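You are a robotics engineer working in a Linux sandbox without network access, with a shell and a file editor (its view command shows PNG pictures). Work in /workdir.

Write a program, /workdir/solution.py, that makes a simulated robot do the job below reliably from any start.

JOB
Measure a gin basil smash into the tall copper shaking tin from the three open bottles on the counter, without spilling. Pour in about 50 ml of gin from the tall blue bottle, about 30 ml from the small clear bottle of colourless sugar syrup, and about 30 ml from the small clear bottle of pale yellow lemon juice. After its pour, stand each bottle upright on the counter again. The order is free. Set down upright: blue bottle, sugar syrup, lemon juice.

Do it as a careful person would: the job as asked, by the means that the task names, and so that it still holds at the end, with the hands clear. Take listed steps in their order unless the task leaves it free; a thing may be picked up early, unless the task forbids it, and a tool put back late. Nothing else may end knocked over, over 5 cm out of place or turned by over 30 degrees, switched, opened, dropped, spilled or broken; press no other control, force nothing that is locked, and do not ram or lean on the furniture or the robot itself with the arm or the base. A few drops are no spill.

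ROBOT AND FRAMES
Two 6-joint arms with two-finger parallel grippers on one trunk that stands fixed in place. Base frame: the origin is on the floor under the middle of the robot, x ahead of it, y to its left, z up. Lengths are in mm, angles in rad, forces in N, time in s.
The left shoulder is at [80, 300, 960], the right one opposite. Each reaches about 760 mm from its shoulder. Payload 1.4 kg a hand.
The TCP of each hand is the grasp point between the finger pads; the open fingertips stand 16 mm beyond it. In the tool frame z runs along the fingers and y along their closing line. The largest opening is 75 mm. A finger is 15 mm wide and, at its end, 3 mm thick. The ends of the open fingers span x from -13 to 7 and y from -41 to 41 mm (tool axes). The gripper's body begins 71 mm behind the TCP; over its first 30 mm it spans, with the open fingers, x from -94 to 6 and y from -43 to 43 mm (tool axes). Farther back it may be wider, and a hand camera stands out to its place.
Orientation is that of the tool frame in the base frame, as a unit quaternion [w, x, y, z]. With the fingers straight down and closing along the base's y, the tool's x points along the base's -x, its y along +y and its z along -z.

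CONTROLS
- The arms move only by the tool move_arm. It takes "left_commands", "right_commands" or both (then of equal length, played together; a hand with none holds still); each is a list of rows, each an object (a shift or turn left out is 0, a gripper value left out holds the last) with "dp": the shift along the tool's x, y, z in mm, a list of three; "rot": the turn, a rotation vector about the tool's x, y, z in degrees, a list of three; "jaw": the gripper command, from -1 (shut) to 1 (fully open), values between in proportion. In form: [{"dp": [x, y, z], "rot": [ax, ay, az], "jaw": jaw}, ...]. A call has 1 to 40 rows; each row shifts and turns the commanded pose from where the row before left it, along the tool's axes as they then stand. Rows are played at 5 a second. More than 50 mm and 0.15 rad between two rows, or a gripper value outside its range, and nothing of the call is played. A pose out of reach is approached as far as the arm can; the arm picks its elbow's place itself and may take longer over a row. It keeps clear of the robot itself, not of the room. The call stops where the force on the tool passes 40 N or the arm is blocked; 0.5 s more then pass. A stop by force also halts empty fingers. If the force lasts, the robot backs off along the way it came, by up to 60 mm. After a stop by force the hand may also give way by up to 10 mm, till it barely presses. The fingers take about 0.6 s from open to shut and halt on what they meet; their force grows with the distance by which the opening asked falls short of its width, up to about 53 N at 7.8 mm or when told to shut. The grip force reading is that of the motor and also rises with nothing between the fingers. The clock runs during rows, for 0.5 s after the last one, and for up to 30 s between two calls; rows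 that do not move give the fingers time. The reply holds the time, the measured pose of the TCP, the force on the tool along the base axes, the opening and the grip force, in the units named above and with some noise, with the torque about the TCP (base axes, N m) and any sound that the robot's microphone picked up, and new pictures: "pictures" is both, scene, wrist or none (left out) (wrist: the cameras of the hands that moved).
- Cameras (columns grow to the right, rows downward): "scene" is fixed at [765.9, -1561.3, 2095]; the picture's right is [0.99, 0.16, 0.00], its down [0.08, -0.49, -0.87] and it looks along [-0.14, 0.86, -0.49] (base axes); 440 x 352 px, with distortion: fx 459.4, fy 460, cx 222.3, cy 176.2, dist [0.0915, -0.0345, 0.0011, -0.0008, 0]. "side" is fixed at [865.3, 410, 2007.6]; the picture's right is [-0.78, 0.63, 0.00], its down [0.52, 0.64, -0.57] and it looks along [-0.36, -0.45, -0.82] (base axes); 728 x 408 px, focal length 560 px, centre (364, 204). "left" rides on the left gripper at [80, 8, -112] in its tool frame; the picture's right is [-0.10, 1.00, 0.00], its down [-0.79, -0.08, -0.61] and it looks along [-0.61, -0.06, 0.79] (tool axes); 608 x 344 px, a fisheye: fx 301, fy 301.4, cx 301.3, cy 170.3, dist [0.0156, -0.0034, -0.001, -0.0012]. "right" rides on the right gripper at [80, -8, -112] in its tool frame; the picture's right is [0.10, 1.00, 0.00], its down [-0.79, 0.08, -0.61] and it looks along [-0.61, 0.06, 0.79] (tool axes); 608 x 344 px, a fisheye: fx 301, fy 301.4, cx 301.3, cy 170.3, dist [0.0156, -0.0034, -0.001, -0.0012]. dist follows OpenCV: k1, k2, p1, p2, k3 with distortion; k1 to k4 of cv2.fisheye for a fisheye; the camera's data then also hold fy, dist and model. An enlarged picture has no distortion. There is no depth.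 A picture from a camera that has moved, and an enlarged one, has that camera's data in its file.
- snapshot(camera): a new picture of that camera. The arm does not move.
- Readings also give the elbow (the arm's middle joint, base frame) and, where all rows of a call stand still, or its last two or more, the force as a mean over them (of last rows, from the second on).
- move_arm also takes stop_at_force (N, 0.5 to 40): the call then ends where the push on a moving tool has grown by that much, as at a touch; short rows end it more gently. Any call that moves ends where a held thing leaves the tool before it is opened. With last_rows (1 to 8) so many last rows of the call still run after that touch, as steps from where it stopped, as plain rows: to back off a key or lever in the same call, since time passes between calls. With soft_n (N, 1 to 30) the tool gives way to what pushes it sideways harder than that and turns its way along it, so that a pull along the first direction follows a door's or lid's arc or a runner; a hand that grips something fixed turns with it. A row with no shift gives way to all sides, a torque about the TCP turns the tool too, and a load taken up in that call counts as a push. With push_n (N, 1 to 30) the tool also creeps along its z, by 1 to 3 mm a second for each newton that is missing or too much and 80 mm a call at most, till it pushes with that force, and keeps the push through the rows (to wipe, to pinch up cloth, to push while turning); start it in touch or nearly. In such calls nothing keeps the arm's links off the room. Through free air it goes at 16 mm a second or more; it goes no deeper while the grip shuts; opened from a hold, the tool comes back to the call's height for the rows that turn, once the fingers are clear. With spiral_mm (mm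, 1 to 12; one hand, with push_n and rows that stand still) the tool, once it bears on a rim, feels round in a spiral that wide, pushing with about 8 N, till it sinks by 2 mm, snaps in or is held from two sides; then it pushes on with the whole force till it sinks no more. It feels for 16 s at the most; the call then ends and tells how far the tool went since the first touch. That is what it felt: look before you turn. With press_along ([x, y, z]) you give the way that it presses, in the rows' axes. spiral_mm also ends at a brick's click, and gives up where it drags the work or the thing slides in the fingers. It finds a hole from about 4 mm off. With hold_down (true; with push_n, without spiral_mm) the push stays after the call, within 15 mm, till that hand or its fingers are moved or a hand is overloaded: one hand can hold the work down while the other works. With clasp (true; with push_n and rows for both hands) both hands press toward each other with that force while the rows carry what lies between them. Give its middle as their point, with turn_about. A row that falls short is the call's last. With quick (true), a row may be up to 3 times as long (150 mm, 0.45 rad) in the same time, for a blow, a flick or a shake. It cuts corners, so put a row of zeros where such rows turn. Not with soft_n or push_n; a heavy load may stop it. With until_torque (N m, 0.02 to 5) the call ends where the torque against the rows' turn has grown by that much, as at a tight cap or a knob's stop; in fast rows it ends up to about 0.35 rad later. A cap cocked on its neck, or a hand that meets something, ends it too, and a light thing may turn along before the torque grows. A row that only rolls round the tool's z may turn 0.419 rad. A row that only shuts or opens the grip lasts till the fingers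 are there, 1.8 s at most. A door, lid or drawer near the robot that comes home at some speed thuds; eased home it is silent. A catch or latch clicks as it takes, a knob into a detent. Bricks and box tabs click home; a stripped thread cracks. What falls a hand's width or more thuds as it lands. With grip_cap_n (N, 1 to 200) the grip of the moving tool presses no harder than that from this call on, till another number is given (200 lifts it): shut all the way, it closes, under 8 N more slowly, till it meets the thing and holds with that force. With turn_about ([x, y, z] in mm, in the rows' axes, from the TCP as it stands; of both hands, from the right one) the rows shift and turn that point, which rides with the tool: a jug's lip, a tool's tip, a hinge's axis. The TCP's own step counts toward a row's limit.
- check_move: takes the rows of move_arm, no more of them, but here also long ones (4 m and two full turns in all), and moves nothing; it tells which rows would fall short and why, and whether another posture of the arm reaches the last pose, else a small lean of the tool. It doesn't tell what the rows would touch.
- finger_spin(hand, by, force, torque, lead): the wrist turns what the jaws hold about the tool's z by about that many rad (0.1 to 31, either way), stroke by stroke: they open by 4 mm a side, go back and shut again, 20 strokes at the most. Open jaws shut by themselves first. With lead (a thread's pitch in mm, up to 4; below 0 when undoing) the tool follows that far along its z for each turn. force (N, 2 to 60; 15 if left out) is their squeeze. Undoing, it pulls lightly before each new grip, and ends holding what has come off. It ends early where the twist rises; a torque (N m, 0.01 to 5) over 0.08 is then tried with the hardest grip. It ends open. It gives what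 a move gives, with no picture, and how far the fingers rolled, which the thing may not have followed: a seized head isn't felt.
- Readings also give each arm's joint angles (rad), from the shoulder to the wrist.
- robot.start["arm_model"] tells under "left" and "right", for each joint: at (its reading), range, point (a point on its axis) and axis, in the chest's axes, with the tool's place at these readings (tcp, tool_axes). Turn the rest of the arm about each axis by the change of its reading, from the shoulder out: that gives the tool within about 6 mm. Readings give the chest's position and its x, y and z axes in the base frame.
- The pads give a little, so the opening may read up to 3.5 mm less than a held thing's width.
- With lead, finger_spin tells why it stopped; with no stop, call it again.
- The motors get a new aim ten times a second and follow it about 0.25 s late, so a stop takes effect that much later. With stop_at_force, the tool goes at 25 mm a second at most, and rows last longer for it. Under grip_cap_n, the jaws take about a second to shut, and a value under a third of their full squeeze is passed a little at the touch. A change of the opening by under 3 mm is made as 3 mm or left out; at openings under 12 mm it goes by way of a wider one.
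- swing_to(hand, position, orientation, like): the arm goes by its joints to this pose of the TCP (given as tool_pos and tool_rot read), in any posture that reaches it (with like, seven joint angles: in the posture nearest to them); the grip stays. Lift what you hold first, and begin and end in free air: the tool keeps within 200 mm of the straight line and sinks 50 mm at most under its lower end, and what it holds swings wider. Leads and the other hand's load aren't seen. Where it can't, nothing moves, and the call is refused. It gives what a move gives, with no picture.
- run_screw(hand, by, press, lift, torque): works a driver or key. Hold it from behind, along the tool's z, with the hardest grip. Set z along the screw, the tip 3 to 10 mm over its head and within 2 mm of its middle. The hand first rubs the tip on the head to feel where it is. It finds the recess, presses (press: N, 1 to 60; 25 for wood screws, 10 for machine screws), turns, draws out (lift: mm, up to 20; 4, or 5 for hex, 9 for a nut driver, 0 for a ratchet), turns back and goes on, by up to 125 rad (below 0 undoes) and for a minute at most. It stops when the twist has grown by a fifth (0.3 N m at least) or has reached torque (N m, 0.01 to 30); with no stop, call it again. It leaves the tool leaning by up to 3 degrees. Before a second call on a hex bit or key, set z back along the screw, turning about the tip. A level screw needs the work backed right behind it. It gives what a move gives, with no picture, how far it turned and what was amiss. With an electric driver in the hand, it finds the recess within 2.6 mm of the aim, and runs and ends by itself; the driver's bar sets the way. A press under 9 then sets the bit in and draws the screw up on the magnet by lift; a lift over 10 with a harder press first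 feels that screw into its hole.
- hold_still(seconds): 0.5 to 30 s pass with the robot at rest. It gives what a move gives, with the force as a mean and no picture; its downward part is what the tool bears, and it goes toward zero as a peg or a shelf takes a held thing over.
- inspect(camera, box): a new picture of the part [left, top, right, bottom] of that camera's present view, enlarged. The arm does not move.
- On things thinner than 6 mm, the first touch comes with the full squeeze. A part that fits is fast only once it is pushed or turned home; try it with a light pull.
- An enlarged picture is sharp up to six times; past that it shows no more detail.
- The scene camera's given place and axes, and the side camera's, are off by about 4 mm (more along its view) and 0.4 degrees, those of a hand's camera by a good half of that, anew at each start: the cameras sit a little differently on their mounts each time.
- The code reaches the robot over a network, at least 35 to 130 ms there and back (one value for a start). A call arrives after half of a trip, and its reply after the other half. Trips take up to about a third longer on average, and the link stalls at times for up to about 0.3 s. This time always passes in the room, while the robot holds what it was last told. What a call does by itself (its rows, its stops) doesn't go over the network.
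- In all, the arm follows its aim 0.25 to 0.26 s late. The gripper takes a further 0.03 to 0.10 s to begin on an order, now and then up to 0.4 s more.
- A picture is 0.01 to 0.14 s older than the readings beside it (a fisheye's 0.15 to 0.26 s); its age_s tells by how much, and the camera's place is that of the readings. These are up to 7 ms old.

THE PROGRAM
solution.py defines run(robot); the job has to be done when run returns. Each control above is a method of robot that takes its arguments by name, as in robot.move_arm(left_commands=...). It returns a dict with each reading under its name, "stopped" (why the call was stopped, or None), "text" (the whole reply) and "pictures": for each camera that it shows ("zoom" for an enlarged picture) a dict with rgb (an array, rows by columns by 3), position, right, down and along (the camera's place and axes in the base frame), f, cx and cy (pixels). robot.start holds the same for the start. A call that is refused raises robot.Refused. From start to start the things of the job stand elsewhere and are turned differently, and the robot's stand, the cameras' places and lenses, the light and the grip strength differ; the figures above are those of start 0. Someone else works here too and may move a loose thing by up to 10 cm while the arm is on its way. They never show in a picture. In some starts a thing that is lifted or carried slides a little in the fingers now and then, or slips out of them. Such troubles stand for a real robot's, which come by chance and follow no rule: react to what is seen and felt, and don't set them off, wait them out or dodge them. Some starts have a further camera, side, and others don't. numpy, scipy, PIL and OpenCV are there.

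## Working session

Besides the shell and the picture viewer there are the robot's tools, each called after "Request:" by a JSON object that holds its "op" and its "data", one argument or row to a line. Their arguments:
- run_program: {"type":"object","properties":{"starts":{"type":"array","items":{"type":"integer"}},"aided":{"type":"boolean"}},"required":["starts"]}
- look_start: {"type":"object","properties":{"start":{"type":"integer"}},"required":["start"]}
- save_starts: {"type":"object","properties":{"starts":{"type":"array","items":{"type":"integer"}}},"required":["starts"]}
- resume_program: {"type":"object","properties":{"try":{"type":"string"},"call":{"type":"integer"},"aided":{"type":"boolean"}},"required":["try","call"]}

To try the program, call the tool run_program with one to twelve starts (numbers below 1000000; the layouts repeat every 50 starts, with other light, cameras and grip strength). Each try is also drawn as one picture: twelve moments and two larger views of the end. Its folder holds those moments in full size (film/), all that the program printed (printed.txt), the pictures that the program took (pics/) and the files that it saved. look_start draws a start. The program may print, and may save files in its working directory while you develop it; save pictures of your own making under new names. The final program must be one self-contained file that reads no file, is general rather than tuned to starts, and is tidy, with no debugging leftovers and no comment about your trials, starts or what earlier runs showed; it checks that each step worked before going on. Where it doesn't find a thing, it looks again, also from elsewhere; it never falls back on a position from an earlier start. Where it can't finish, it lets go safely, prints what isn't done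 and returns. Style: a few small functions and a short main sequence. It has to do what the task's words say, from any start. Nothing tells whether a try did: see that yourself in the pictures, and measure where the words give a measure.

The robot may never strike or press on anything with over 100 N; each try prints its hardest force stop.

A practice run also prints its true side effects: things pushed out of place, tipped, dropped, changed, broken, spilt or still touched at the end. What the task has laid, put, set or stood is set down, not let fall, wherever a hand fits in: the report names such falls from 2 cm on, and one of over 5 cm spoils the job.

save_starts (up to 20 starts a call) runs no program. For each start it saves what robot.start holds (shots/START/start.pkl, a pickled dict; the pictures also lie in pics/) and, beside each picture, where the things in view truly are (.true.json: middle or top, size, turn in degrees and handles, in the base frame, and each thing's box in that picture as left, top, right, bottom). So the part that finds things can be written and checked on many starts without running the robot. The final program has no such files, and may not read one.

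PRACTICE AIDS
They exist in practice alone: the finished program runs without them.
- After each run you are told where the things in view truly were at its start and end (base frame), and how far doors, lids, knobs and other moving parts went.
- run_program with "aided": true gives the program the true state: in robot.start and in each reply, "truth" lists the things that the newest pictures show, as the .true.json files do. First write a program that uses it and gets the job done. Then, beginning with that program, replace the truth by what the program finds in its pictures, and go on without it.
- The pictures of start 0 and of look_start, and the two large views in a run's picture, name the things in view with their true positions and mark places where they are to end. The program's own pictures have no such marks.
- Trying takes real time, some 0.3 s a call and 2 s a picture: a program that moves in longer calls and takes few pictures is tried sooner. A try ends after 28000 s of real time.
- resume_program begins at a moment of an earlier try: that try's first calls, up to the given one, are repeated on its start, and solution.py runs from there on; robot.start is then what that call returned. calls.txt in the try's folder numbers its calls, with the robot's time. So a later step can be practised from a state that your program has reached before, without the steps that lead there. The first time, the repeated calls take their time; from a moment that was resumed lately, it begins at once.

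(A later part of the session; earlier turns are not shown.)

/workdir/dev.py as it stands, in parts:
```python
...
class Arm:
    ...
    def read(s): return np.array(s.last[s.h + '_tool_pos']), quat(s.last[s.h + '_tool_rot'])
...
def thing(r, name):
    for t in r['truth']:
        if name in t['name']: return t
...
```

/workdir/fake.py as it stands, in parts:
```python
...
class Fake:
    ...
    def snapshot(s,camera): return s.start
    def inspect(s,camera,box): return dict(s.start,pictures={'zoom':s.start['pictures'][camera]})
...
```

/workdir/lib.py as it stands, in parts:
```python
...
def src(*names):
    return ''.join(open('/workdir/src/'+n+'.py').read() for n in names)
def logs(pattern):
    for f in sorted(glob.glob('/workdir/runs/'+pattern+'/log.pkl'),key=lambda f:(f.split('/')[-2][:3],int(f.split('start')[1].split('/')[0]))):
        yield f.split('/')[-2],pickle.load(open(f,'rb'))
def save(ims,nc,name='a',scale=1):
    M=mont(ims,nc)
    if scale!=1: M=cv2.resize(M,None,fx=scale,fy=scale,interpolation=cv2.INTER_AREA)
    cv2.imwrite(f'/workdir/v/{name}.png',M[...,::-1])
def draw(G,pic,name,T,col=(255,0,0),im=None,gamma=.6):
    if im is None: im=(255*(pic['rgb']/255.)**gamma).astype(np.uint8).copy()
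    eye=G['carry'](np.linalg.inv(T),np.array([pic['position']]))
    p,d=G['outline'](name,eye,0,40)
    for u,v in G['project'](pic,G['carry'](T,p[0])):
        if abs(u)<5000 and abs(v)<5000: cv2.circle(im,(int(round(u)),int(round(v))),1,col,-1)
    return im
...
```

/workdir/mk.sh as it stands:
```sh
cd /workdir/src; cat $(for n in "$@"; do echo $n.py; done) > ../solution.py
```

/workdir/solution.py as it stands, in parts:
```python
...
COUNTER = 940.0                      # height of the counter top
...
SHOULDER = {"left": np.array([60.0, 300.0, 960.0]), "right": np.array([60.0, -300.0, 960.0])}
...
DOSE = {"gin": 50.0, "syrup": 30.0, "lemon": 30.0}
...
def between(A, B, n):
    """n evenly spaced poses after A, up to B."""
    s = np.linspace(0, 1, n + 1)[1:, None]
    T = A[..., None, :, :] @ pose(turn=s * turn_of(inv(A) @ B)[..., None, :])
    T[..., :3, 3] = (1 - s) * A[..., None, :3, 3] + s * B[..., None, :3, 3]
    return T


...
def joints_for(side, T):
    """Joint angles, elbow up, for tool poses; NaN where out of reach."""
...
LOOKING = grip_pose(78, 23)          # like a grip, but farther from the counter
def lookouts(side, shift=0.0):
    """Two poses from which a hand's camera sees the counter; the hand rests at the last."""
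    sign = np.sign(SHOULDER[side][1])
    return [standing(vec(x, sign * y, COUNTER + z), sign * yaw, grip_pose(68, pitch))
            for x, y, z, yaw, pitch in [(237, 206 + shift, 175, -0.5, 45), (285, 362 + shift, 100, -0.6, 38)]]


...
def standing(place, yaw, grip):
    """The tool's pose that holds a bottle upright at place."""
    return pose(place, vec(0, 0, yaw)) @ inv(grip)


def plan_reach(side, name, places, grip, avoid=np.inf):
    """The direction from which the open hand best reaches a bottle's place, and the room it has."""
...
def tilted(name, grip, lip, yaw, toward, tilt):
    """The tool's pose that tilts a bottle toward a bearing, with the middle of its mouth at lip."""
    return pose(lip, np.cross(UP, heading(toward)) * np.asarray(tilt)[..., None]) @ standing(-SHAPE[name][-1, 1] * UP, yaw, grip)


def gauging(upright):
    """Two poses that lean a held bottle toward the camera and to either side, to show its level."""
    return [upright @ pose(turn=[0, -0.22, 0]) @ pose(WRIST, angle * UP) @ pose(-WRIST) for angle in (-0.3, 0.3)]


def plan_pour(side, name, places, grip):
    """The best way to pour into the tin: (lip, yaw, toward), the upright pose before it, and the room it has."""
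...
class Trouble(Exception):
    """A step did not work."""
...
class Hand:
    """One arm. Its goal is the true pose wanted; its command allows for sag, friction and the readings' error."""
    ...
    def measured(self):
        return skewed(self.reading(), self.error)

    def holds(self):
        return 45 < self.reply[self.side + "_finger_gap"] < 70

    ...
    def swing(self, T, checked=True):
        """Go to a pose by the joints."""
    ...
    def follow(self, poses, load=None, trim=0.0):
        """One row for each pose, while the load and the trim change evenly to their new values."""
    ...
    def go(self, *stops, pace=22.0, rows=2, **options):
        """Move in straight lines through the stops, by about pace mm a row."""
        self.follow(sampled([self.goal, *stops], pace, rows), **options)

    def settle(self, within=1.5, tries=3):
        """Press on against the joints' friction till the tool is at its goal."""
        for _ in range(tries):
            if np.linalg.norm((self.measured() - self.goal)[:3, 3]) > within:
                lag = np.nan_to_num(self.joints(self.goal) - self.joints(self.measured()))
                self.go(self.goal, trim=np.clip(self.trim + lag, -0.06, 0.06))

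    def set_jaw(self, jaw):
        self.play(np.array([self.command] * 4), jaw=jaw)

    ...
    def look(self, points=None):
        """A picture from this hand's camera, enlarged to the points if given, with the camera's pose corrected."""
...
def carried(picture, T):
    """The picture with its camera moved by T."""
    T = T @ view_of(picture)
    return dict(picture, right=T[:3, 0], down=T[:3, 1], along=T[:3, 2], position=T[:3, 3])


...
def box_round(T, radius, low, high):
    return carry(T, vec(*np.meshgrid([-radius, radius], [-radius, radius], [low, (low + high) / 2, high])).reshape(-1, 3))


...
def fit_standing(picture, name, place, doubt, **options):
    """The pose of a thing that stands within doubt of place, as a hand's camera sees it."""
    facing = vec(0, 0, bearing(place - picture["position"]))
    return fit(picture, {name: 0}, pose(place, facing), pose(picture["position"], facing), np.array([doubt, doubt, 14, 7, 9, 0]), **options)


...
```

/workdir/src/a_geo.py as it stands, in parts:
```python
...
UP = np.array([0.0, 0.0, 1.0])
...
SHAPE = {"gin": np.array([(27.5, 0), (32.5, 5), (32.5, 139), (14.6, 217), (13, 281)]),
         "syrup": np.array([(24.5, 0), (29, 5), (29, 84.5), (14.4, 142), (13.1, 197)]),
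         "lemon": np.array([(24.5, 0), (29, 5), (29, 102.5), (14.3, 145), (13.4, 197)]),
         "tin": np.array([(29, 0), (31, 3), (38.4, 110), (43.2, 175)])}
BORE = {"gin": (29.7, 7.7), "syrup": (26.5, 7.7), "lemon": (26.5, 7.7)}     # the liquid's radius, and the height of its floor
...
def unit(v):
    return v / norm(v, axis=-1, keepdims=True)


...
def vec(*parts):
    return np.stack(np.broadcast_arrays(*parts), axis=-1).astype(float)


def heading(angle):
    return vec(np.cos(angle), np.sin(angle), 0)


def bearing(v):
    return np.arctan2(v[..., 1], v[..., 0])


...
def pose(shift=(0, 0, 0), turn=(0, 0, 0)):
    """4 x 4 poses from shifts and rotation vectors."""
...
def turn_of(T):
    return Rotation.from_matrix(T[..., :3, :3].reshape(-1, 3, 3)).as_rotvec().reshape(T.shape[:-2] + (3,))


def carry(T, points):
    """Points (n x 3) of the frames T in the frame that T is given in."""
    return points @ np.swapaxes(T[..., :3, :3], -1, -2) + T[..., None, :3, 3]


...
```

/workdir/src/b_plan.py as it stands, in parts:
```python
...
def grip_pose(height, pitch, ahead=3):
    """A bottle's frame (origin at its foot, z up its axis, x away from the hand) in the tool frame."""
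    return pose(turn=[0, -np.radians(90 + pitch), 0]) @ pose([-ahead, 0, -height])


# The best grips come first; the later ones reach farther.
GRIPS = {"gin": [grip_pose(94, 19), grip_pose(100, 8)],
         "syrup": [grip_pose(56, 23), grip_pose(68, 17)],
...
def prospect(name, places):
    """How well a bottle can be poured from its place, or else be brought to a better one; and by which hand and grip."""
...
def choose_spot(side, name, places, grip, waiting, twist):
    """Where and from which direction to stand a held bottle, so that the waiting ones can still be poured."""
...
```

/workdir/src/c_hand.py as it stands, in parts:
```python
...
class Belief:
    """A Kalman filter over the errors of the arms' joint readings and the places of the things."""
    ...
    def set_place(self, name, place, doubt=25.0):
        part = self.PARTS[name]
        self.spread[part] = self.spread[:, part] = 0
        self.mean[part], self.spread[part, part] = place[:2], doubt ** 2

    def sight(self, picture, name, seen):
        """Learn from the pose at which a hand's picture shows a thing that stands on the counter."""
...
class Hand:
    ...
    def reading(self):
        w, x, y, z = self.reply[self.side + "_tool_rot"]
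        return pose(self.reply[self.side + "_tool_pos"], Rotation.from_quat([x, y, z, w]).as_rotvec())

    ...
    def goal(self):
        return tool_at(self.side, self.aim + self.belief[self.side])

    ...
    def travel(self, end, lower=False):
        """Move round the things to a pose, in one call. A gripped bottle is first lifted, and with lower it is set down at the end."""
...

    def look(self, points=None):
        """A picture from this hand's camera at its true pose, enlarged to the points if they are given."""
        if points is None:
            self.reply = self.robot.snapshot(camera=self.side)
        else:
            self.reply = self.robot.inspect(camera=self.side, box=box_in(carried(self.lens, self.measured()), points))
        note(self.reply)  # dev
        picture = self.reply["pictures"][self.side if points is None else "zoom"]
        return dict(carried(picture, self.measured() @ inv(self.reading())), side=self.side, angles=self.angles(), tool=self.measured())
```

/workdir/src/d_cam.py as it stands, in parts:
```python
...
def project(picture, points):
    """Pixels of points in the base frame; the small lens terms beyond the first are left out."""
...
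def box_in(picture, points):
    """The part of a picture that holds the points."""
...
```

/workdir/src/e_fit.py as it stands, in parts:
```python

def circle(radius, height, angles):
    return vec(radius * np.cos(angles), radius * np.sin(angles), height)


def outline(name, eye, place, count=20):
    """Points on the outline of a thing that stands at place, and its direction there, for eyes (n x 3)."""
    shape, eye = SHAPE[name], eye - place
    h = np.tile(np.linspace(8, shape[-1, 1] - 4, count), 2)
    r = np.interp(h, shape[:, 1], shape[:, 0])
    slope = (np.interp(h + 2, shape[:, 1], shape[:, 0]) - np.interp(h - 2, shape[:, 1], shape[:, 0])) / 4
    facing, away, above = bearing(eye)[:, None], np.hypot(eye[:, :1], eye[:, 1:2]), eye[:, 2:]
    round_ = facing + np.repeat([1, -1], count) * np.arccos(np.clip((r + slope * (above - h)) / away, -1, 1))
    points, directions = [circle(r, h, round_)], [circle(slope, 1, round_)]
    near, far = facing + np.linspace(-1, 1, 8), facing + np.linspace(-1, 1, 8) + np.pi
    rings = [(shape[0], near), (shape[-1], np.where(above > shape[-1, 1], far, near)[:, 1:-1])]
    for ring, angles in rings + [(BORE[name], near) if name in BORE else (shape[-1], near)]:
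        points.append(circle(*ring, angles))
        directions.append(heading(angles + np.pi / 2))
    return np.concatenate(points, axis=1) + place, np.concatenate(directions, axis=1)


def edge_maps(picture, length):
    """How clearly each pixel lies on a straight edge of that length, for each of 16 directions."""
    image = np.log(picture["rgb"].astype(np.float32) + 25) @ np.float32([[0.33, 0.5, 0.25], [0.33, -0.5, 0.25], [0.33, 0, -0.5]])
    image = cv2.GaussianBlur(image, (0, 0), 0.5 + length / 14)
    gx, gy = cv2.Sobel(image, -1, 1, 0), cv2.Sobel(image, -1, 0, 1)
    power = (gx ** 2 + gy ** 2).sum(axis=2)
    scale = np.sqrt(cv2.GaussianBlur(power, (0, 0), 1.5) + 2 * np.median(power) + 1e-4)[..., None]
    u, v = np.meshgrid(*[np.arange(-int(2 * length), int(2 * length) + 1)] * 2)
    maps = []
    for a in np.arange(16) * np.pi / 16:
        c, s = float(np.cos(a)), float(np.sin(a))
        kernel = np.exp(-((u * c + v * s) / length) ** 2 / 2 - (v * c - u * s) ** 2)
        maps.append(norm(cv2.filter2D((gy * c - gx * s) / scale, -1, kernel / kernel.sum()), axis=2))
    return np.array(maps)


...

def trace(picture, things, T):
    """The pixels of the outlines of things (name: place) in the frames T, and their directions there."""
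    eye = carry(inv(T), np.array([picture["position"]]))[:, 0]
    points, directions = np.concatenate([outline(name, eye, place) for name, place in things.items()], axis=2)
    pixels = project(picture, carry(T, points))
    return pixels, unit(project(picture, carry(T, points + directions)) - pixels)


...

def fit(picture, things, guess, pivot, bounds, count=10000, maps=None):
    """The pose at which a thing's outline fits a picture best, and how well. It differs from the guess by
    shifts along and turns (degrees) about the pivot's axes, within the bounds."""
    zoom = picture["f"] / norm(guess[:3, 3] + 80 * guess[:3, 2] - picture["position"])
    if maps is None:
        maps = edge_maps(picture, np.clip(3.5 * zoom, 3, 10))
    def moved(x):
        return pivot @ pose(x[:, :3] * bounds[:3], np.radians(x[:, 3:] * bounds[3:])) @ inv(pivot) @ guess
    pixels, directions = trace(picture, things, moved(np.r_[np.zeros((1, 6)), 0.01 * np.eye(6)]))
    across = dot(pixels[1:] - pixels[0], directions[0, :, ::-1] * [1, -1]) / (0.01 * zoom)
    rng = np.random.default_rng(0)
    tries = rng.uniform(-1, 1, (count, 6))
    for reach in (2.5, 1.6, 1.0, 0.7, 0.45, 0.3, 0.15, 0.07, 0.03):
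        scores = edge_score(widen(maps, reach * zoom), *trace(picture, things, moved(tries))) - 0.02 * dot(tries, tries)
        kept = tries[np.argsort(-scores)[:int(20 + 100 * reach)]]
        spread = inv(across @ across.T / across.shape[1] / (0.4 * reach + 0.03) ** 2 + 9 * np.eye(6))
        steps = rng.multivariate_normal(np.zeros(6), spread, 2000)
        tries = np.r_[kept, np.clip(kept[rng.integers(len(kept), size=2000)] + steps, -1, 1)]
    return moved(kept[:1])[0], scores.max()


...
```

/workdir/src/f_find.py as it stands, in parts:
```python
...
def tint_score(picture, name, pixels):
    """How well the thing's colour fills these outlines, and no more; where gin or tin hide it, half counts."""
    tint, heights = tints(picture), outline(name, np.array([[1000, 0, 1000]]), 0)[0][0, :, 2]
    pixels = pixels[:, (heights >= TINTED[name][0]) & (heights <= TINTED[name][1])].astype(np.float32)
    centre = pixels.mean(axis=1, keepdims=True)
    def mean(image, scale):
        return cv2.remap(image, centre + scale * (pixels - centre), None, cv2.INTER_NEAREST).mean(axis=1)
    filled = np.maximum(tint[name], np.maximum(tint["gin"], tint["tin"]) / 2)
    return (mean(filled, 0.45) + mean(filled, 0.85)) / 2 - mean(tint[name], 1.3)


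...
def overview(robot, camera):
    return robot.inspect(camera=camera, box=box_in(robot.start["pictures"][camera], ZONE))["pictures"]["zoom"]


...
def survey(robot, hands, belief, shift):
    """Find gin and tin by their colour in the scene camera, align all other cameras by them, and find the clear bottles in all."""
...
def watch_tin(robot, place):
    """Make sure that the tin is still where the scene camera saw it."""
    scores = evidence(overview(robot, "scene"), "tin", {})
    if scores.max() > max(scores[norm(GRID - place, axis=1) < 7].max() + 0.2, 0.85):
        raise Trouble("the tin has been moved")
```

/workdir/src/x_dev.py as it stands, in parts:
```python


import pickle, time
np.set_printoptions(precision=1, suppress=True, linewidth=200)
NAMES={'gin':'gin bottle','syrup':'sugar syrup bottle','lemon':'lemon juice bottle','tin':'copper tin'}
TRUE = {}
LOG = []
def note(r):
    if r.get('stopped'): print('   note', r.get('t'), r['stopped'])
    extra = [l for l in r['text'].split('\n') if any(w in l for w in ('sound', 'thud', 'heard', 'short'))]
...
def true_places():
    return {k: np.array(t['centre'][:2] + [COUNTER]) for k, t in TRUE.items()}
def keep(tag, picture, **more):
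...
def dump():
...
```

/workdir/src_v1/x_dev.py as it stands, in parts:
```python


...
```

View /workdir/v/a.png

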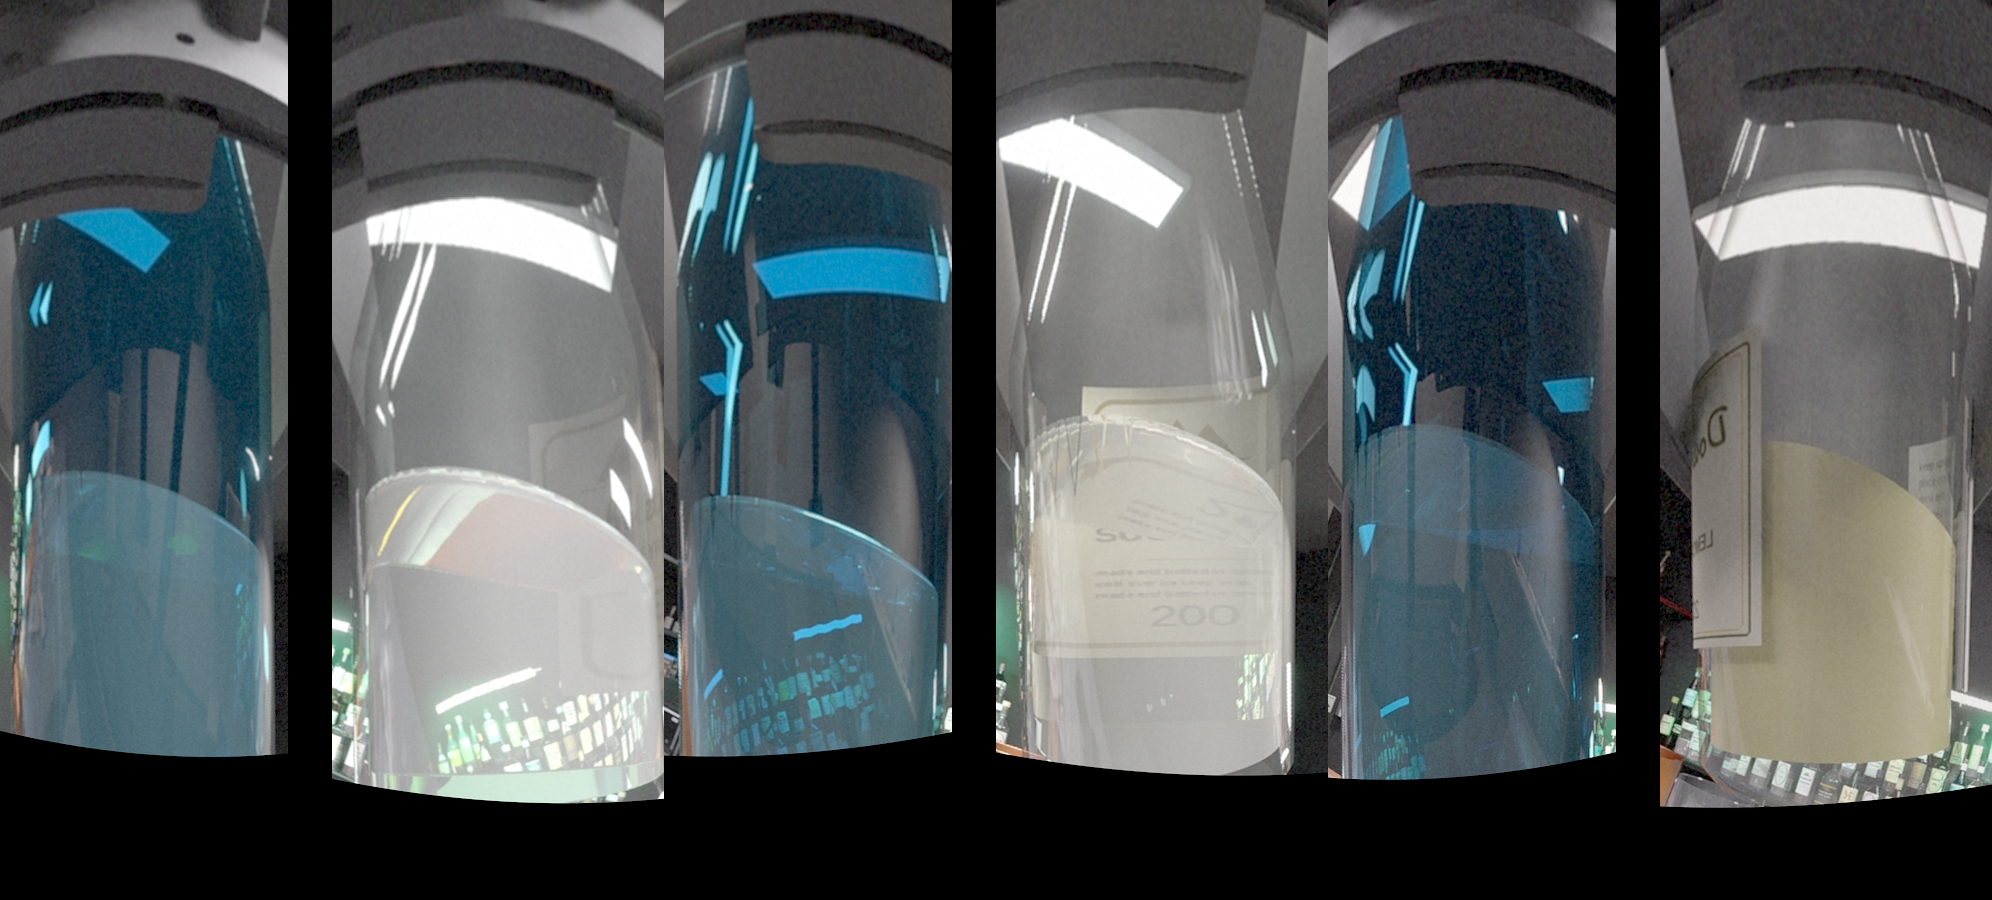

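```bash
cd /workdir && python3 - <<'EOF'
s=open('src/e_fit.py').read()
i=s.index('def circle'); j=s.index('def edge_maps')
s=s[:i]+'''def circle(radius, height, angles):
    return vec(radius * np.cos(angles), radius * np.sin(angles), height)


def arc(ring, eye, middle, count, width=1.0):
    """Points and directions along a ring (radius, height), round an angle from the side that faces each eye (n x 3)."""
    angles = bearing(eye)[:, None] + middle + np.linspace(-width, width, count)
    return np.array([circle(*ring, angles), heading(angles + np.pi / 2)])


def flanks(shape, eye, heights):
    """Points and directions on the two sides of a round shape's outline, as each eye (n x 3) sees it."""
    h = np.tile(heights, 2)
    r, slope = np.interp(h, *shape.T[::-1]), (np.interp(h + 2, *shape.T[::-1]) - np.interp(h - 2, *shape.T[::-1])) / 4
    grazing = np.arccos(np.clip((r + slope * (eye[:, 2:] - h)) / norm(eye[:, :2], axis=1)[:, None], -1, 1))
    angles = bearing(eye)[:, None] + np.repeat([1, -1], len(heights)) * grazing
    return np.array([circle(r, h, angles), circle(slope, 1, angles)])


def outline(name, eye):
    """The edges of a whole thing."""
    shape = SHAPE[name]
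    return np.concatenate([flanks(shape, eye, np.linspace(8, shape[-1, 1] - 4, 20)), arc(shape[0], eye, 0, 8),
                           arc(shape[-1], eye, np.pi * (eye[:, 2:] > shape[-1, 1]), 6, 0.7), arc(BORE.get(name, shape[-1]), eye, 0, 8)], axis=2)


def close_outline(name, eye):
    """The edges of a bottle's lower part, from close by: the floor of its liquid, and its wall's two faces."""
    shape, heights = SHAPE[name], np.linspace(12, 115, 30)
    return np.concatenate([arc(BORE[name], eye, 0, 40), arc(BORE[name], eye, np.pi, 20), flanks(shape, eye, heights),
                           flanks(shape - [shape[2, 0] - BORE[name][0], 0], eye, heights - 1)], axis=2)


'''+s[j:]
s=s.replace('''def trace(picture, things, T):
    """The pixels of the outlines of things (name: place) in the frames T, and their directions there."""
    eye = carry(inv(T), np.array([picture["position"]]))[:, 0]
    points, directions = np.concatenate([outline(name, eye, place) for name, place in things.items()], axis=2)
    pixels = project(picture, carry(T, points))
    return pixels, unit(project(picture, carry(T, points + directions)) - pixels)
''','''def trace(picture, things, T, edges=outline):
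    """The pixels of the edges of things (name: place) in the frames T, and their directions there."""
    eye = carry(inv(T), np.array([picture["position"]]))[:, 0]
    points, directions = np.concatenate([edges(name, eye - place) + np.array([1, 0])[:, None, None, None] * place
                                         for name, place in things.items()], axis=2)
    pixels = project(picture, carry(T, points))
    return pixels, unit(project(picture, carry(T, points + directions)) - pixels)
''')
s=s.replace("def fit(picture, things, guess, pivot, bounds, count=10000, maps=None):","def fit(picture, things, guess, pivot, bounds, count=10000, maps=None, edges=outline):")
s=s.replace("0.01 * np.eye(6)]))","0.01 * np.eye(6)]), edges)").replace("*trace(picture, things, moved(tries)))","*trace(picture, things, moved(tries), edges))")
open('src/e_fit.py','w').write(s)
s=open('src/f_find.py').read()
s=s.replace('outline(name, np.array([[1000, 0, 1000]]), 0)[0][0, :, 2]','outline(name, np.array([[1000, 0, 1000]]))[0, 0, :, 2]')
open('src/f_find.py','w').write(s)
s=open('lib.py').read()
s=s.replace("p,d=G['outline'](name,eye,0,40)","p,d=G[edges](name,eye)").replace("im=None,gamma=.6):","im=None,gamma=.6,edges='outline'):")
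open('lib.py','w').write(s)
s=open('src/b_plan.py').read()
s=s.replace('"gin": [grip_pose(94, 19), grip_pose(100, 8)]','"gin": [grip_pose(57, 23), grip_pose(68, 17)]')
open('src/b_plan.py','w').write(s)
EOF
cat > tt.py <<'EOF'
from lib import *
import time
exec(src('a_geo','b_plan','d_cam','e_fit')); G=globals()
ims=[]
G0={'syrup':grip_pose(64,19),'lemon':grip_pose(68,19)}
for n,L in logs('032_*'):
    for name in ('syrup','lemon'):
        E=[e for e in L if e['tag']=='level' and e['name']==name]
        g=G0[name]
        for e in E:
            t=time.time()
            pivot=G0[name]@pose(inv(G0[name])[:3,3])
            maps=np.mean([edge_maps(p,8) for p in e['pictures']],axis=0)
            g,sc=fit(e['pictures'][0],{name:0},g@pose(-4*UP),pivot,np.array([5,4,9,2,6,0]),maps=maps,edges=close_outline,count=4000)
            D=inv(pivot)@g@inv(G0[name])@pivot
            print(n,name,round(float(sc),2),D[:3,3],np.degrees(turn_of(D)),round(time.time()-t,1))
            im=draw(G,e['pictures'][0],name,g,edges='close_outline')[::-1,::-1]
            ims.append(im[120:,100:500])
save(ims[:10],5,scale=.9)
EOF
OMP_NUM_THREADS=1 python3 tt.py
```

```text
032_start1 syrup 0.18 [ 0.6 -3.7 -5.6] [ 0.3 -2.7 -0. ] 5.3
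032_start4 syrup 0.39 [ -0.8   0.2 -11.2] [-1.7  0.  -0. ] 5.2
032_start4 syrup 0.35 [  0.8   0.1 -20.5] [-1.5  0.4  0. ] 4.8
032_start4 syrup 0.29 [  1.3   0.1 -21. ] [-0.7 -2.  -0. ] 4.6
032_start4 syrup 0.3 [  0.7   1.  -23.7] [-0.3 -2.1 -0. ] 4.6
032_start4 syrup 0.32 [  2.9   0.9 -24.5] [-0.9 -2.8 -0. ] 4.5
032_start8 lemon 0.32 [-1.   0.9  0.9] [-0.8  0.6 -0. ] 4.4
032_start8 lemon 0.32 [-2.9  1.1  0.8] [-0.3  2.4  0. ] 4.5
032_start8 lemon 0.32 [-2.7  1.   0.6] [-0.2  2.3  0. ] 4.6
032_start8 lemon 0.32 [-3.7  1.  -2.6] [-0.6  0.1  0. ] 4.9
032_start8 lemon 0.27 [-2.3  1.  -7.8] [-0.8  0.1  0. ] 4.4
```

View /workdir/v/a.png

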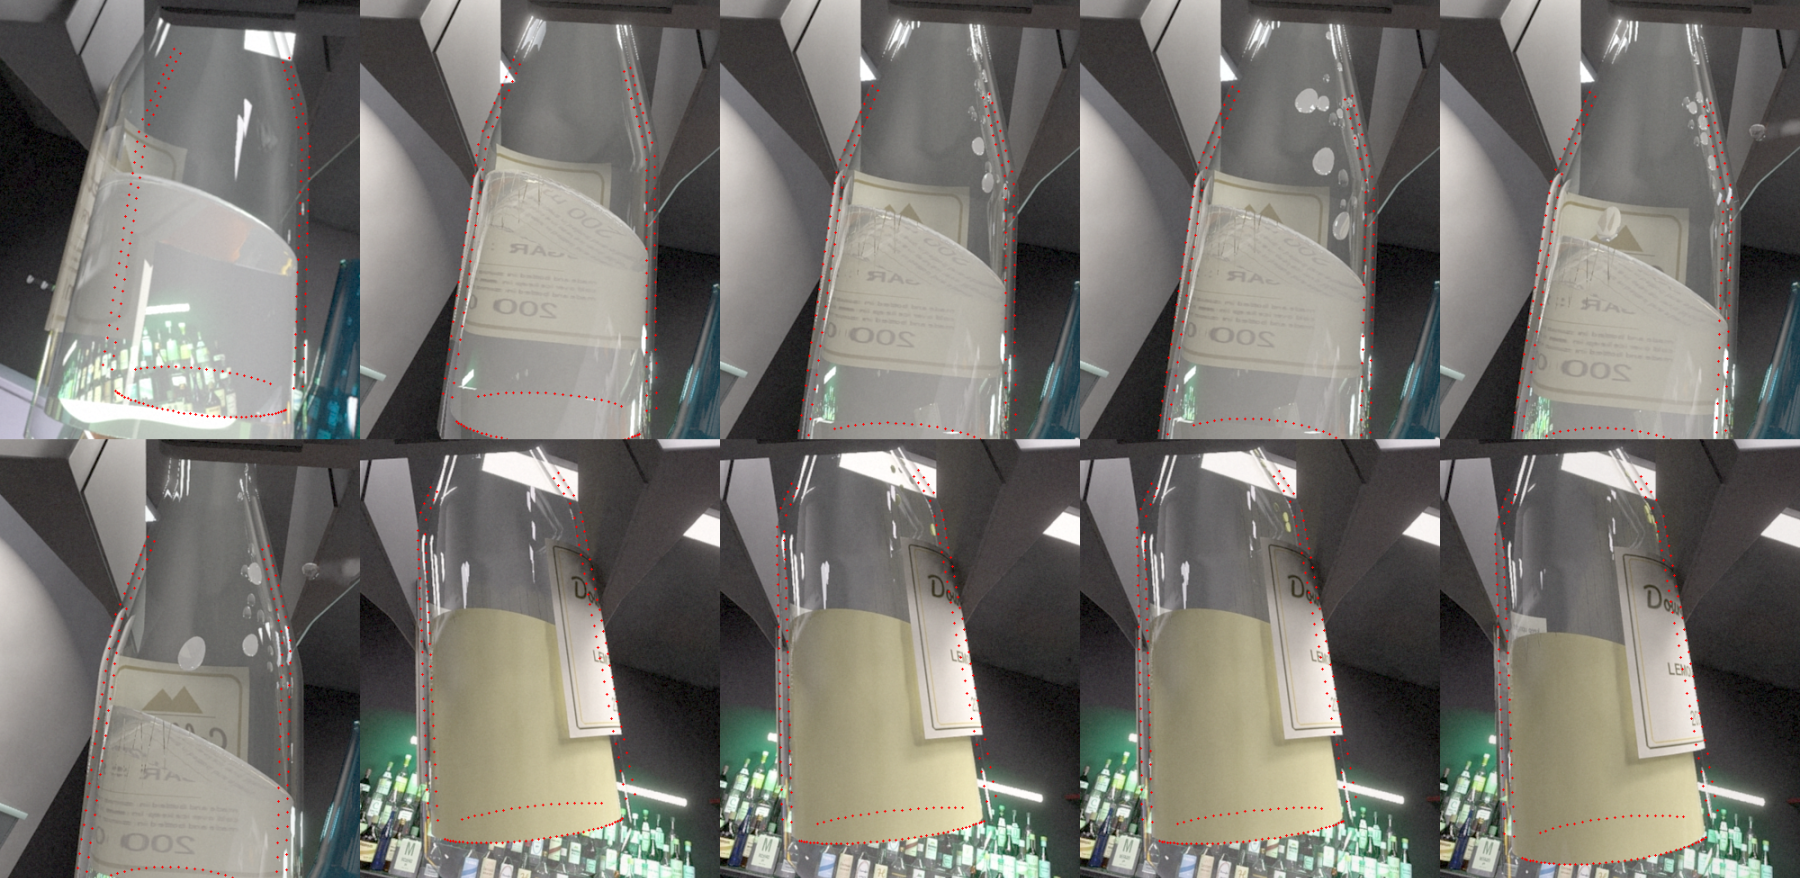

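```bash
cd /workdir && cat > src/g_level.py <<'EOF'


# ---------------------------------------------------------------- reading a held bottle

LEVELS = np.arange(14, 125, 0.2)


def level_scores(picture, name, up):
    """How clearly a picture (in the bottle's frame) shows the liquid's edge at each level."""
    ring = circle(BORE[name][0], 0, bearing(picture["position"]) + np.linspace(-1.2, 1.2, 72))
    points = ring + (LEVELS[:, None, None] - (ring @ up / up[2])[:, None]) * UP
    strip = cv2.remap(np.log(picture["rgb"].astype(np.float32) + 25), project(picture, points).astype(np.float32), None, cv2.INTER_LINEAR)
    step = np.gradient(cv2.GaussianBlur(strip, (0, 0), 0.7, sigmaY=2), axis=0)
    along = norm(cv2.blur(step, (11, 1)), axis=2)
    return (along / np.sqrt(cv2.blur((step ** 2).sum(axis=2), (11, 21)) + 2e-5)).mean(axis=1)


def slid(grip):
    """The height on a bottle at which the fingers hold it."""
    return inv(grip)[2, 3]


def fit_held(pictures, name, grip):
    """The held bottle's frame in the tool frame."""
    maps = np.mean([edge_maps(picture, 8) for picture in pictures], axis=0)
    return fit(pictures[0], {name: 0}, grip @ pose(-4 * UP), grip @ pose(slid(grip) * UP), np.array([5, 4, 10, 2, 9, 0]), 4000, maps, close_outline)


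def gauge(hand, upright):
    name, pictures, ups = hand.held, [], []
    truths = []  # dev
    for T in gauging(upright):
        hand.swing(T)
        hand.robot.hold_still(seconds=2)
        picture = hand.look(box_round(hand.measured() @ GRIPS[name][0], 34, -20, 130))
        pictures.append(carried(picture, inv(picture["tool"])))
        ups.append(picture["tool"][2, :3])
        truths.append(dict(TRUE.get(name, {})))  # dev
    before = hand.grip  # dev
    hand.grip, score = fit_held(pictures, name, hand.grip)
    scores = np.array([sum(level_scores(carried(picture, inv(hand.grip)), name, up @ hand.grip[:3, :3] + [0, lean, 0]) for picture, up in zip(pictures, ups))
                       for lean in np.linspace(-0.07, 0.07, 9)]) / 2
    level = LEVELS[scores.max(axis=0).argmax()]
    LOG.append(dict(tag='level', name=name, side=hand.side, pictures=pictures, ups=ups, grip=hand.grip, before=before, level=level, t=hand.reply['t'], truths=truths))  # dev
    print('  level %.1f score %.2f/%.2f lean %d fit %.2f' % (level, scores.max(), scores[:, np.abs(LEVELS - level) > 3].max(), scores.max(axis=1).argmax() - 4, score), inv(hand.grip)[:3, 3], np.degrees(turn_of(inv(GRIPS[name][0]) @ hand.grip)), [round(float(SHAPE[name][-1, 1] / 2 - (inv(p['tool'] @ hand.grip) @ (t['centre'] + [1]))[2]), 1) for p, t in zip(pictures, truths) if t])  # dev
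    return np.pi * BORE[name][0] ** 2 * (level - BORE[name][1]) / 1000 if scores.max() > 0.75 else None
EOF
cat > src/h_steps.py <<'EOF'


# ---------------------------------------------------------------- picking and placing

def look_at(hand, name):
    """Find a standing thing exactly, from a little way off."""
    place = hand.belief.places()[name]
    picture = hand.look(box_round(pose(place), 50, -25, SHAPE[name][-1, 1] + 10))
    seen, score = fit_standing(picture, name, place, 25)
    keep('stand', picture, name=name, B=seen, place=place)  # dev
    if score < 0.3:
        raise Trouble(f"the {name} is not standing where it was")
    hand.belief.set_place(name, place)
    hand.belief.sight(picture, name, seen)
    print('  look', name, hand.side, round(float(score), 2), hand.belief[name] - place[:2], 'err', hand.belief[name] - true_places().get(name, place)[:2], np.degrees(hand.belief[hand.side]))  # dev
    return hand.belief.places()[name]


def grasp(hand, name, yaw, grip):
    hand.travel(standing(hand.belief.places()[name] - 125 * heading(yaw), yaw, LOOKING))
    place = look_at(hand, name)
    hand.go(standing(place - 45 * heading(yaw), yaw, grip), 5)
    hand.settle()
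    guess = pose(place, yaw * UP)
    picture = hand.look(box_round(guess, 40, -10, 190))
    seen, score = fit(picture, {name: 0}, guess, guess @ pose(60 * UP), np.array([5, 10, 5, 2, 2, 0]), 4000)
    keep('near', picture, name=name, B=seen, guess=guess)  # dev
    print('  near', round(float(score), 2), (inv(guess) @ seen @ pose(60 * UP))[:3, 3] - 60 * UP)  # dev
    place = carry(guess, carry(inv(guess) @ seen, 60 * UP[None]) * [0, 1, 0])[0]
    hand.belief.set_place(name, place)
    hand.go(standing(place, yaw, grip), 5, hand.trim)
    hand.settle()
    hand.held, hand.grip = name, grip
    hand.set_jaw(-1)
    print('  gap', hand.reply[hand.side + '_finger_gap'])  # dev
    if not hand.holds():
        raise Trouble("the fingers closed on nothing")


def let_go(hand):
    """Open the fingers and draw back from what they held."""
    hand.set_jaw(1)
    hand.held, hand.grip = None, None
    back = -heading(bearing(hand.goal()[:3, 2]))
    hand.go(pose(60 * back) @ hand.goal(), 5)
    hand.go(pose(65 * back + 15 * UP) @ hand.goal(), 4)


def stand_down(hand, waiting, twist=0.0):
    name = hand.held
    spot, yaw = choose_spot(hand.side, name, hand.belief.places(), hand.grip, waiting, twist)
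    print(' put', name, spot[:2] - hand.belief[name])  # dev
    hand.belief.set_place(name, spot)
    hand.travel(standing(spot, yaw, hand.grip), lower=True)
    let_go(hand)
    look_at(hand, name)


def rest(hand):
    if norm((hand.goal() - lookouts(hand.side)[-1])[:3, 3]) > 70:
        hand.travel(lookouts(hand.side)[-1])


# ---------------------------------------------------------------- pouring

def retained(name, tilts):
    """How many ml stay in a bottle at these tilts."""
    shape, (bore, floor) = SHAPE[name], BORE[name]
    heights = np.arange(floor, shape[-1, 1])
    r = np.interp(heights, *shape.T[::-1]) - shape[2, 0] + bore
    c = np.clip((r[-1] - (shape[-1, 1] - heights) / np.tan(tilts)[:, None]) / r, -1, 1)
    return (r ** 2 * (np.arccos(c) - c * np.sqrt(1 - c ** 2))).sum(axis=1) / 1000


def tilt_for(name, volume, amount):
    """The tilt at which one tip pours about that amount from a bottle that holds volume."""
    tilts = np.radians(np.arange(105, 60, -0.5))
    excess = (amount + np.sqrt(amount ** 2 + 4 * amount * SLUGGISH[name])) / 2
    return np.interp(volume - excess, retained(name, tilts), tilts)


SLUGGISH = {"gin": 60, "syrup": 60, "lemon": 60}


class Dose:
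    """The measuring of one liquid, in short tips; each tip teaches how far the next has to go."""

    def __init__(self, name):
        self.name, self.full, self.volume, self.tilt = name, None, None, None
        self.offset, self.twist = np.radians(-2), 0.0

    def missing(self):
        return DOSE[self.name] - (0 if self.full is None else self.full - self.volume)

    def done(self):
        return self.missing() < 2.5

    def note(self, volume):
        if self.full is None:
            self.full = volume
        if self.tilt is not None:
            print('  TIP', self.name, 'vol %.1f over %.2f offset %.2f got %.1f' % (self.volume, np.degrees(self.tilt - tilt_for(self.name, self.volume, 0)), np.degrees(self.offset), self.volume - volume))  # dev
            self.offset = np.clip(self.tilt - tilt_for(self.name, self.volume, max(self.volume - volume, 0.3)), -0.1, 0.12)
        self.volume, self.tilt = volume, None

    def next_tilt(self):
        self.tilt = tilt_for(self.name, self.volume, min(self.missing(), max(8, self.missing() / 2))) + self.offset
        return self.tilt


def tip(hand, way, ready, tilt):
    """Tip the bottle over the tin for a moment, and bring it upright again."""
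    arc = tilted(hand.held, hand.grip, *way, tilt - 0.35 * np.array([1, 0.75, 0.54, 0.36, 0.22, 0.11, 0.04, 0, 0, 0, 0, 0, 0, 0.15, 0.45, 0.8]))
    below = pose(-30 * UP) @ ready
    hand.swing(ready)
    LOG.append(dict(tag='tip', name=hand.held, tilt=tilt, way=way, side=hand.side, offsets=hand.belief[hand.side], tin=hand.belief['tin'], true=dict(TRUE)))  # dev
    hand.follow(joints_for(hand.side, np.concatenate([between(ready, arc[0], 11), arc[1:], between(arc[-1], below, 12), between(below, ready, 2)])))


def pour(hand, dose, tin_seen):
    """Tip the gripped bottle till the dose is out, or till it has to be gripped anew."""
    _, way, ready = plan_pour(hand.side, dose.name, hand.belief.places(), hand.grip)
    print('  lip', way[0] - hand.belief.places()['tin'], np.degrees(way[2] - way[1]).round(), 'tin err', hand.belief['tin'] - true_places().get('tin', UP)[:2])  # dev
    height = slid(hand.grip)
    hand.travel(ready)
    for _ in range(12):
        volume = gauge(hand, ready)
        dose.twist = 0.55 if volume is None else 0.0
        if volume is None:
            break
        dose.note(volume)
        if dose.done() or slid(hand.grip) > height + 9:
            break
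        watch_tin(hand.robot, tin_seen)
        tip(hand, way, ready, dose.next_tilt())


def serve(hands, doses, tin_seen):
    """Take the bottle that is best taken next, pour from it if that can be done from there, and stand it down again."""
    places = hands["left"].belief.places()
    prospects = {name: prospect(name, places) for name, dose in doses.items() if not dose.done()}
    name = max(prospects, key=lambda name: prospects[name][0] + 5 * (name == "gin"))
    (merit, side, grip), dose = prospects[name], doses[name]
    room, yaw = plan_reach(side, name, places, grip, dose.twist)
    print('serve', name, side, round(merit), round(slid(grip)), 't', hands[side].reply['t'])  # dev
    if room < MARGIN:
        raise Trouble(f"no hand gets at the {name}")
    rest(hands["left" if side == "right" else "right"])
    grasp(hands[side], name, yaw, grip)
    if merit > -25:
        pour(hands[side], dose, tin_seen)
    stand_down(hands[side], [name for name, dose in doses.items() if not dose.done()], dose.twist)


def withdraw(hand):
    """Stand down what the hand holds, and go clear of everything."""
    if hand.holds() and hand.load:
        stand_down(hand, [])
    elif hand.held:
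        let_go(hand)
    rest(hand)


def run(robot):
    note(robot.start)  # dev
    belief = Belief()
    hands = {side: Hand(robot, side, belief) for side in SHOULDER}
    doses = {name: Dose(name) for name in DOSE}
    for attempt in range(6):
        try:
            tin_seen = survey(robot, hands, belief, shift=[0, -40, 30][attempt % 3])
            for _ in range(25):
                if not all(dose.done() for dose in doses.values()):
                    serve(hands, doses, tin_seen)
        except Trouble as trouble:
            print("Trouble:", trouble)
        finally:  # dev
            dump()  # dev
        for hand in hands.values():
            with contextlib.suppress(Trouble):
                withdraw(hand)
        if all(dose.done() for dose in doses.values()):
            break
    for dose in doses.values():
        print(f"{dose.name}: {DOSE[dose.name] - dose.missing():.0f} of {DOSE[dose.name]:.0f} ml poured", "" if dose.done() else "- not done")
EOF
sh mk.sh x_dev0 2>/dev/null; python3 - <<'EOF'
s=open('/workdir/src/x_dev.py').read()
s=s.replace("t['centre'][:2] + [COUNTER]","t['centre'][:2] + [940.0]")
open('/workdir/src/x_dev.py','w').write(s)
EOF
cat > dev.sh <<'EOF'
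cd /workdir; sh mk.sh a_geo b_plan c_hand d_cam e_fit f_find g_level h_steps x_dev
EOF
sh dev.sh; python3 -m pyflakes solution.py 2>&1 | head; python3 -c "import solution"; wc solution.py
```

```text
python3.13: No module named pyflakes
  933  5912 46857 solution.py
```

Request:
{"op": "run_program", "data": {
  "starts": [1,3],
  "aided": true
}}

```text
start 1: the program crashed; ended at 7 s after 5 calls; force stops 0; side effects: none; picture: runs/035_start1/film.png
truly, at the start (base frame, mm): gin bottle middle [465.0, -115.0, 1080.0], turned 143.0 degrees; copper tin middle [594.0, -28.0, 1028.0], turned -2.0 degrees; mixing counter top [690.0, -500.0, 940.0], turned -90.0 degrees; sugar syrup bottle middle [526.0, -280.0, 1038.0], turned 173.0 degrees; lemon juice bottle middle [575.0, 296.0, 1038.0], turned 105.0 degrees; lemon juicer middle [690.0, 380.0, 973.0], turned -90.0 degrees; double rocks glass middle [650.0, -410.0, 1014.0], turned -90.0 degrees; spring strainer middle [450.0, -852.0, 950.0], turned -90.0 degrees
truly, at the end (base frame, mm): gin bottle middle [465.0, -115.0, 1080.0], turned 143.0 degrees; copper tin middle [594.0, -28.0, 1028.0], turned -2.0 degrees; mixing counter top [690.0, -500.0, 940.0], turned -90.0 degrees; sugar syrup bottle middle [526.0, -280.0, 1038.0], turned 173.0 degrees; lemon juice bottle middle [575.0, 296.0, 1038.0], turned 105.0 degrees; double rocks glass middle [650.0, -410.0, 1014.0], turned -90.0 degrees; spring strainer middle [450.0, -852.0, 950.0], turned -90.0 degrees
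Traceback (most recent call last):
  File "solution.py", line 897, in run
    tin_seen = survey(robot, hands, belief, shift=[0, -40, 30][attempt % 3])
  File "solution.py", line 649, in survey
    pictures.append(hand.look())
                    ~~~~~~~~~^^
  File "solution.py", line 438, in look
    return dict(carried(picture, self.measured() @ inv(self.reading())), side=self.side, angles=self.angles(), tool=self.measured())
                                 ~~~~~~~~~~~~~^^
  File "solution.py", line 343, in measured
    return tool_at(self.side, self.angles() + self.belief[self.side])
                              ~~~~~~~~~~~^^
  File "solution.py", line 340, in angles
    return np.delete(self.reply[self.side + "_joint angles"], 2)
                     ~~~~~~~~~~^^^^^^^^^^^^^^^^^^^^^^^^^^^^^
KeyError: 'left_joint angles'

start 3: the program crashed; ended at 7 s after 5 calls; force stops 0; side effects: none; picture: runs/035_start3/film.png
truly, at the start (base frame, mm): gin bottle middle [416.0, -59.0, 1080.0], turned 152.0 degrees; copper tin middle [579.0, 87.0, 1028.0], turned 3.0 degrees; sugar syrup bottle middle [590.0, -219.0, 1038.0], turned -103.0 degrees; lemon juice bottle middle [526.0, 282.0, 1038.0], turned -22.0 degrees; lemon juicer middle [690.0, 380.0, 973.0], turned -90.0 degrees; double rocks glass middle [650.0, -410.0, 1014.0], turned -90.0 degrees; spring strainer middle [450.0, -852.0, 950.0], turned -90.0 degrees
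truly, at the end (base frame, mm): gin bottle middle [416.0, -59.0, 1080.0], turned 152.0 degrees; copper tin middle [579.0, 87.0, 1028.0], turned 3.0 degrees; sugar syrup bottle middle [590.0, -219.0, 1038.0], turned -103.0 degrees; lemon juice bottle middle [526.0, 282.0, 1038.0], turned -22.0 degrees; double rocks glass middle [650.0, -410.0, 1014.0], turned -90.0 degrees; spring strainer middle [450.0, -852.0, 950.0], turned -90.0 degrees
Traceback (most recent call last):
  File "solution.py", line 897, in run
    tin_seen = survey(robot, hands, belief, shift=[0, -40, 30][attempt % 3])
  File "solution.py", line 649, in survey
    pictures.append(hand.look())
                    ~~~~~~~~~^^
  File "solution.py", line 438, in look
    return dict(carried(picture, self.measured() @ inv(self.reading())), side=self.side, angles=self.angles(), tool=self.measured())
                                 ~~~~~~~~~~~~~^^
  File "solution.py", line 343, in measured
    return tool_at(self.side, self.angles() + self.belief[self.side])
                              ~~~~~~~~~~~^^
  File "solution.py", line 340, in angles
    return np.delete(self.reply[self.side + "_joint angles"], 2)
                     ~~~~~~~~~~^^^^^^^^^^^^^^^^^^^^^^^^^^^^^
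KeyError: 'left_joint angles'
```

```bash
cd /workdir && python3 - <<'EOF'
s=open('src/c_hand.py').read()
i=s.index('    def look(')
s=s[:i]+'''    def look(self, points=None, wait=0.5):
        """A picture from this hand's camera at its true pose, enlarged to the points if they are given."""
        self.reply = self.robot.hold_still(seconds=wait)
        if points is None:
            picture = self.robot.snapshot(camera=self.side)
        else:
            picture = self.robot.inspect(camera=self.side, box=box_in(carried(self.lens, self.measured()), points))
        note(picture)  # dev
        picture = picture["pictures"][self.side if points is None else "zoom"]
        return dict(carried(picture, self.measured() @ inv(self.reading())), side=self.side, angles=self.angles(), tool=self.measured())
'''
open('src/c_hand.py','w').write(s)
s=open('src/g_level.py').read()
s=s.replace('''        hand.robot.hold_still(seconds=2)
''','').replace("34, -20, 130))","34, -20, 130), wait=2)")
open('src/g_level.py','w').write(s)
EOF
sh dev.sh
```

```text
(no output)
```

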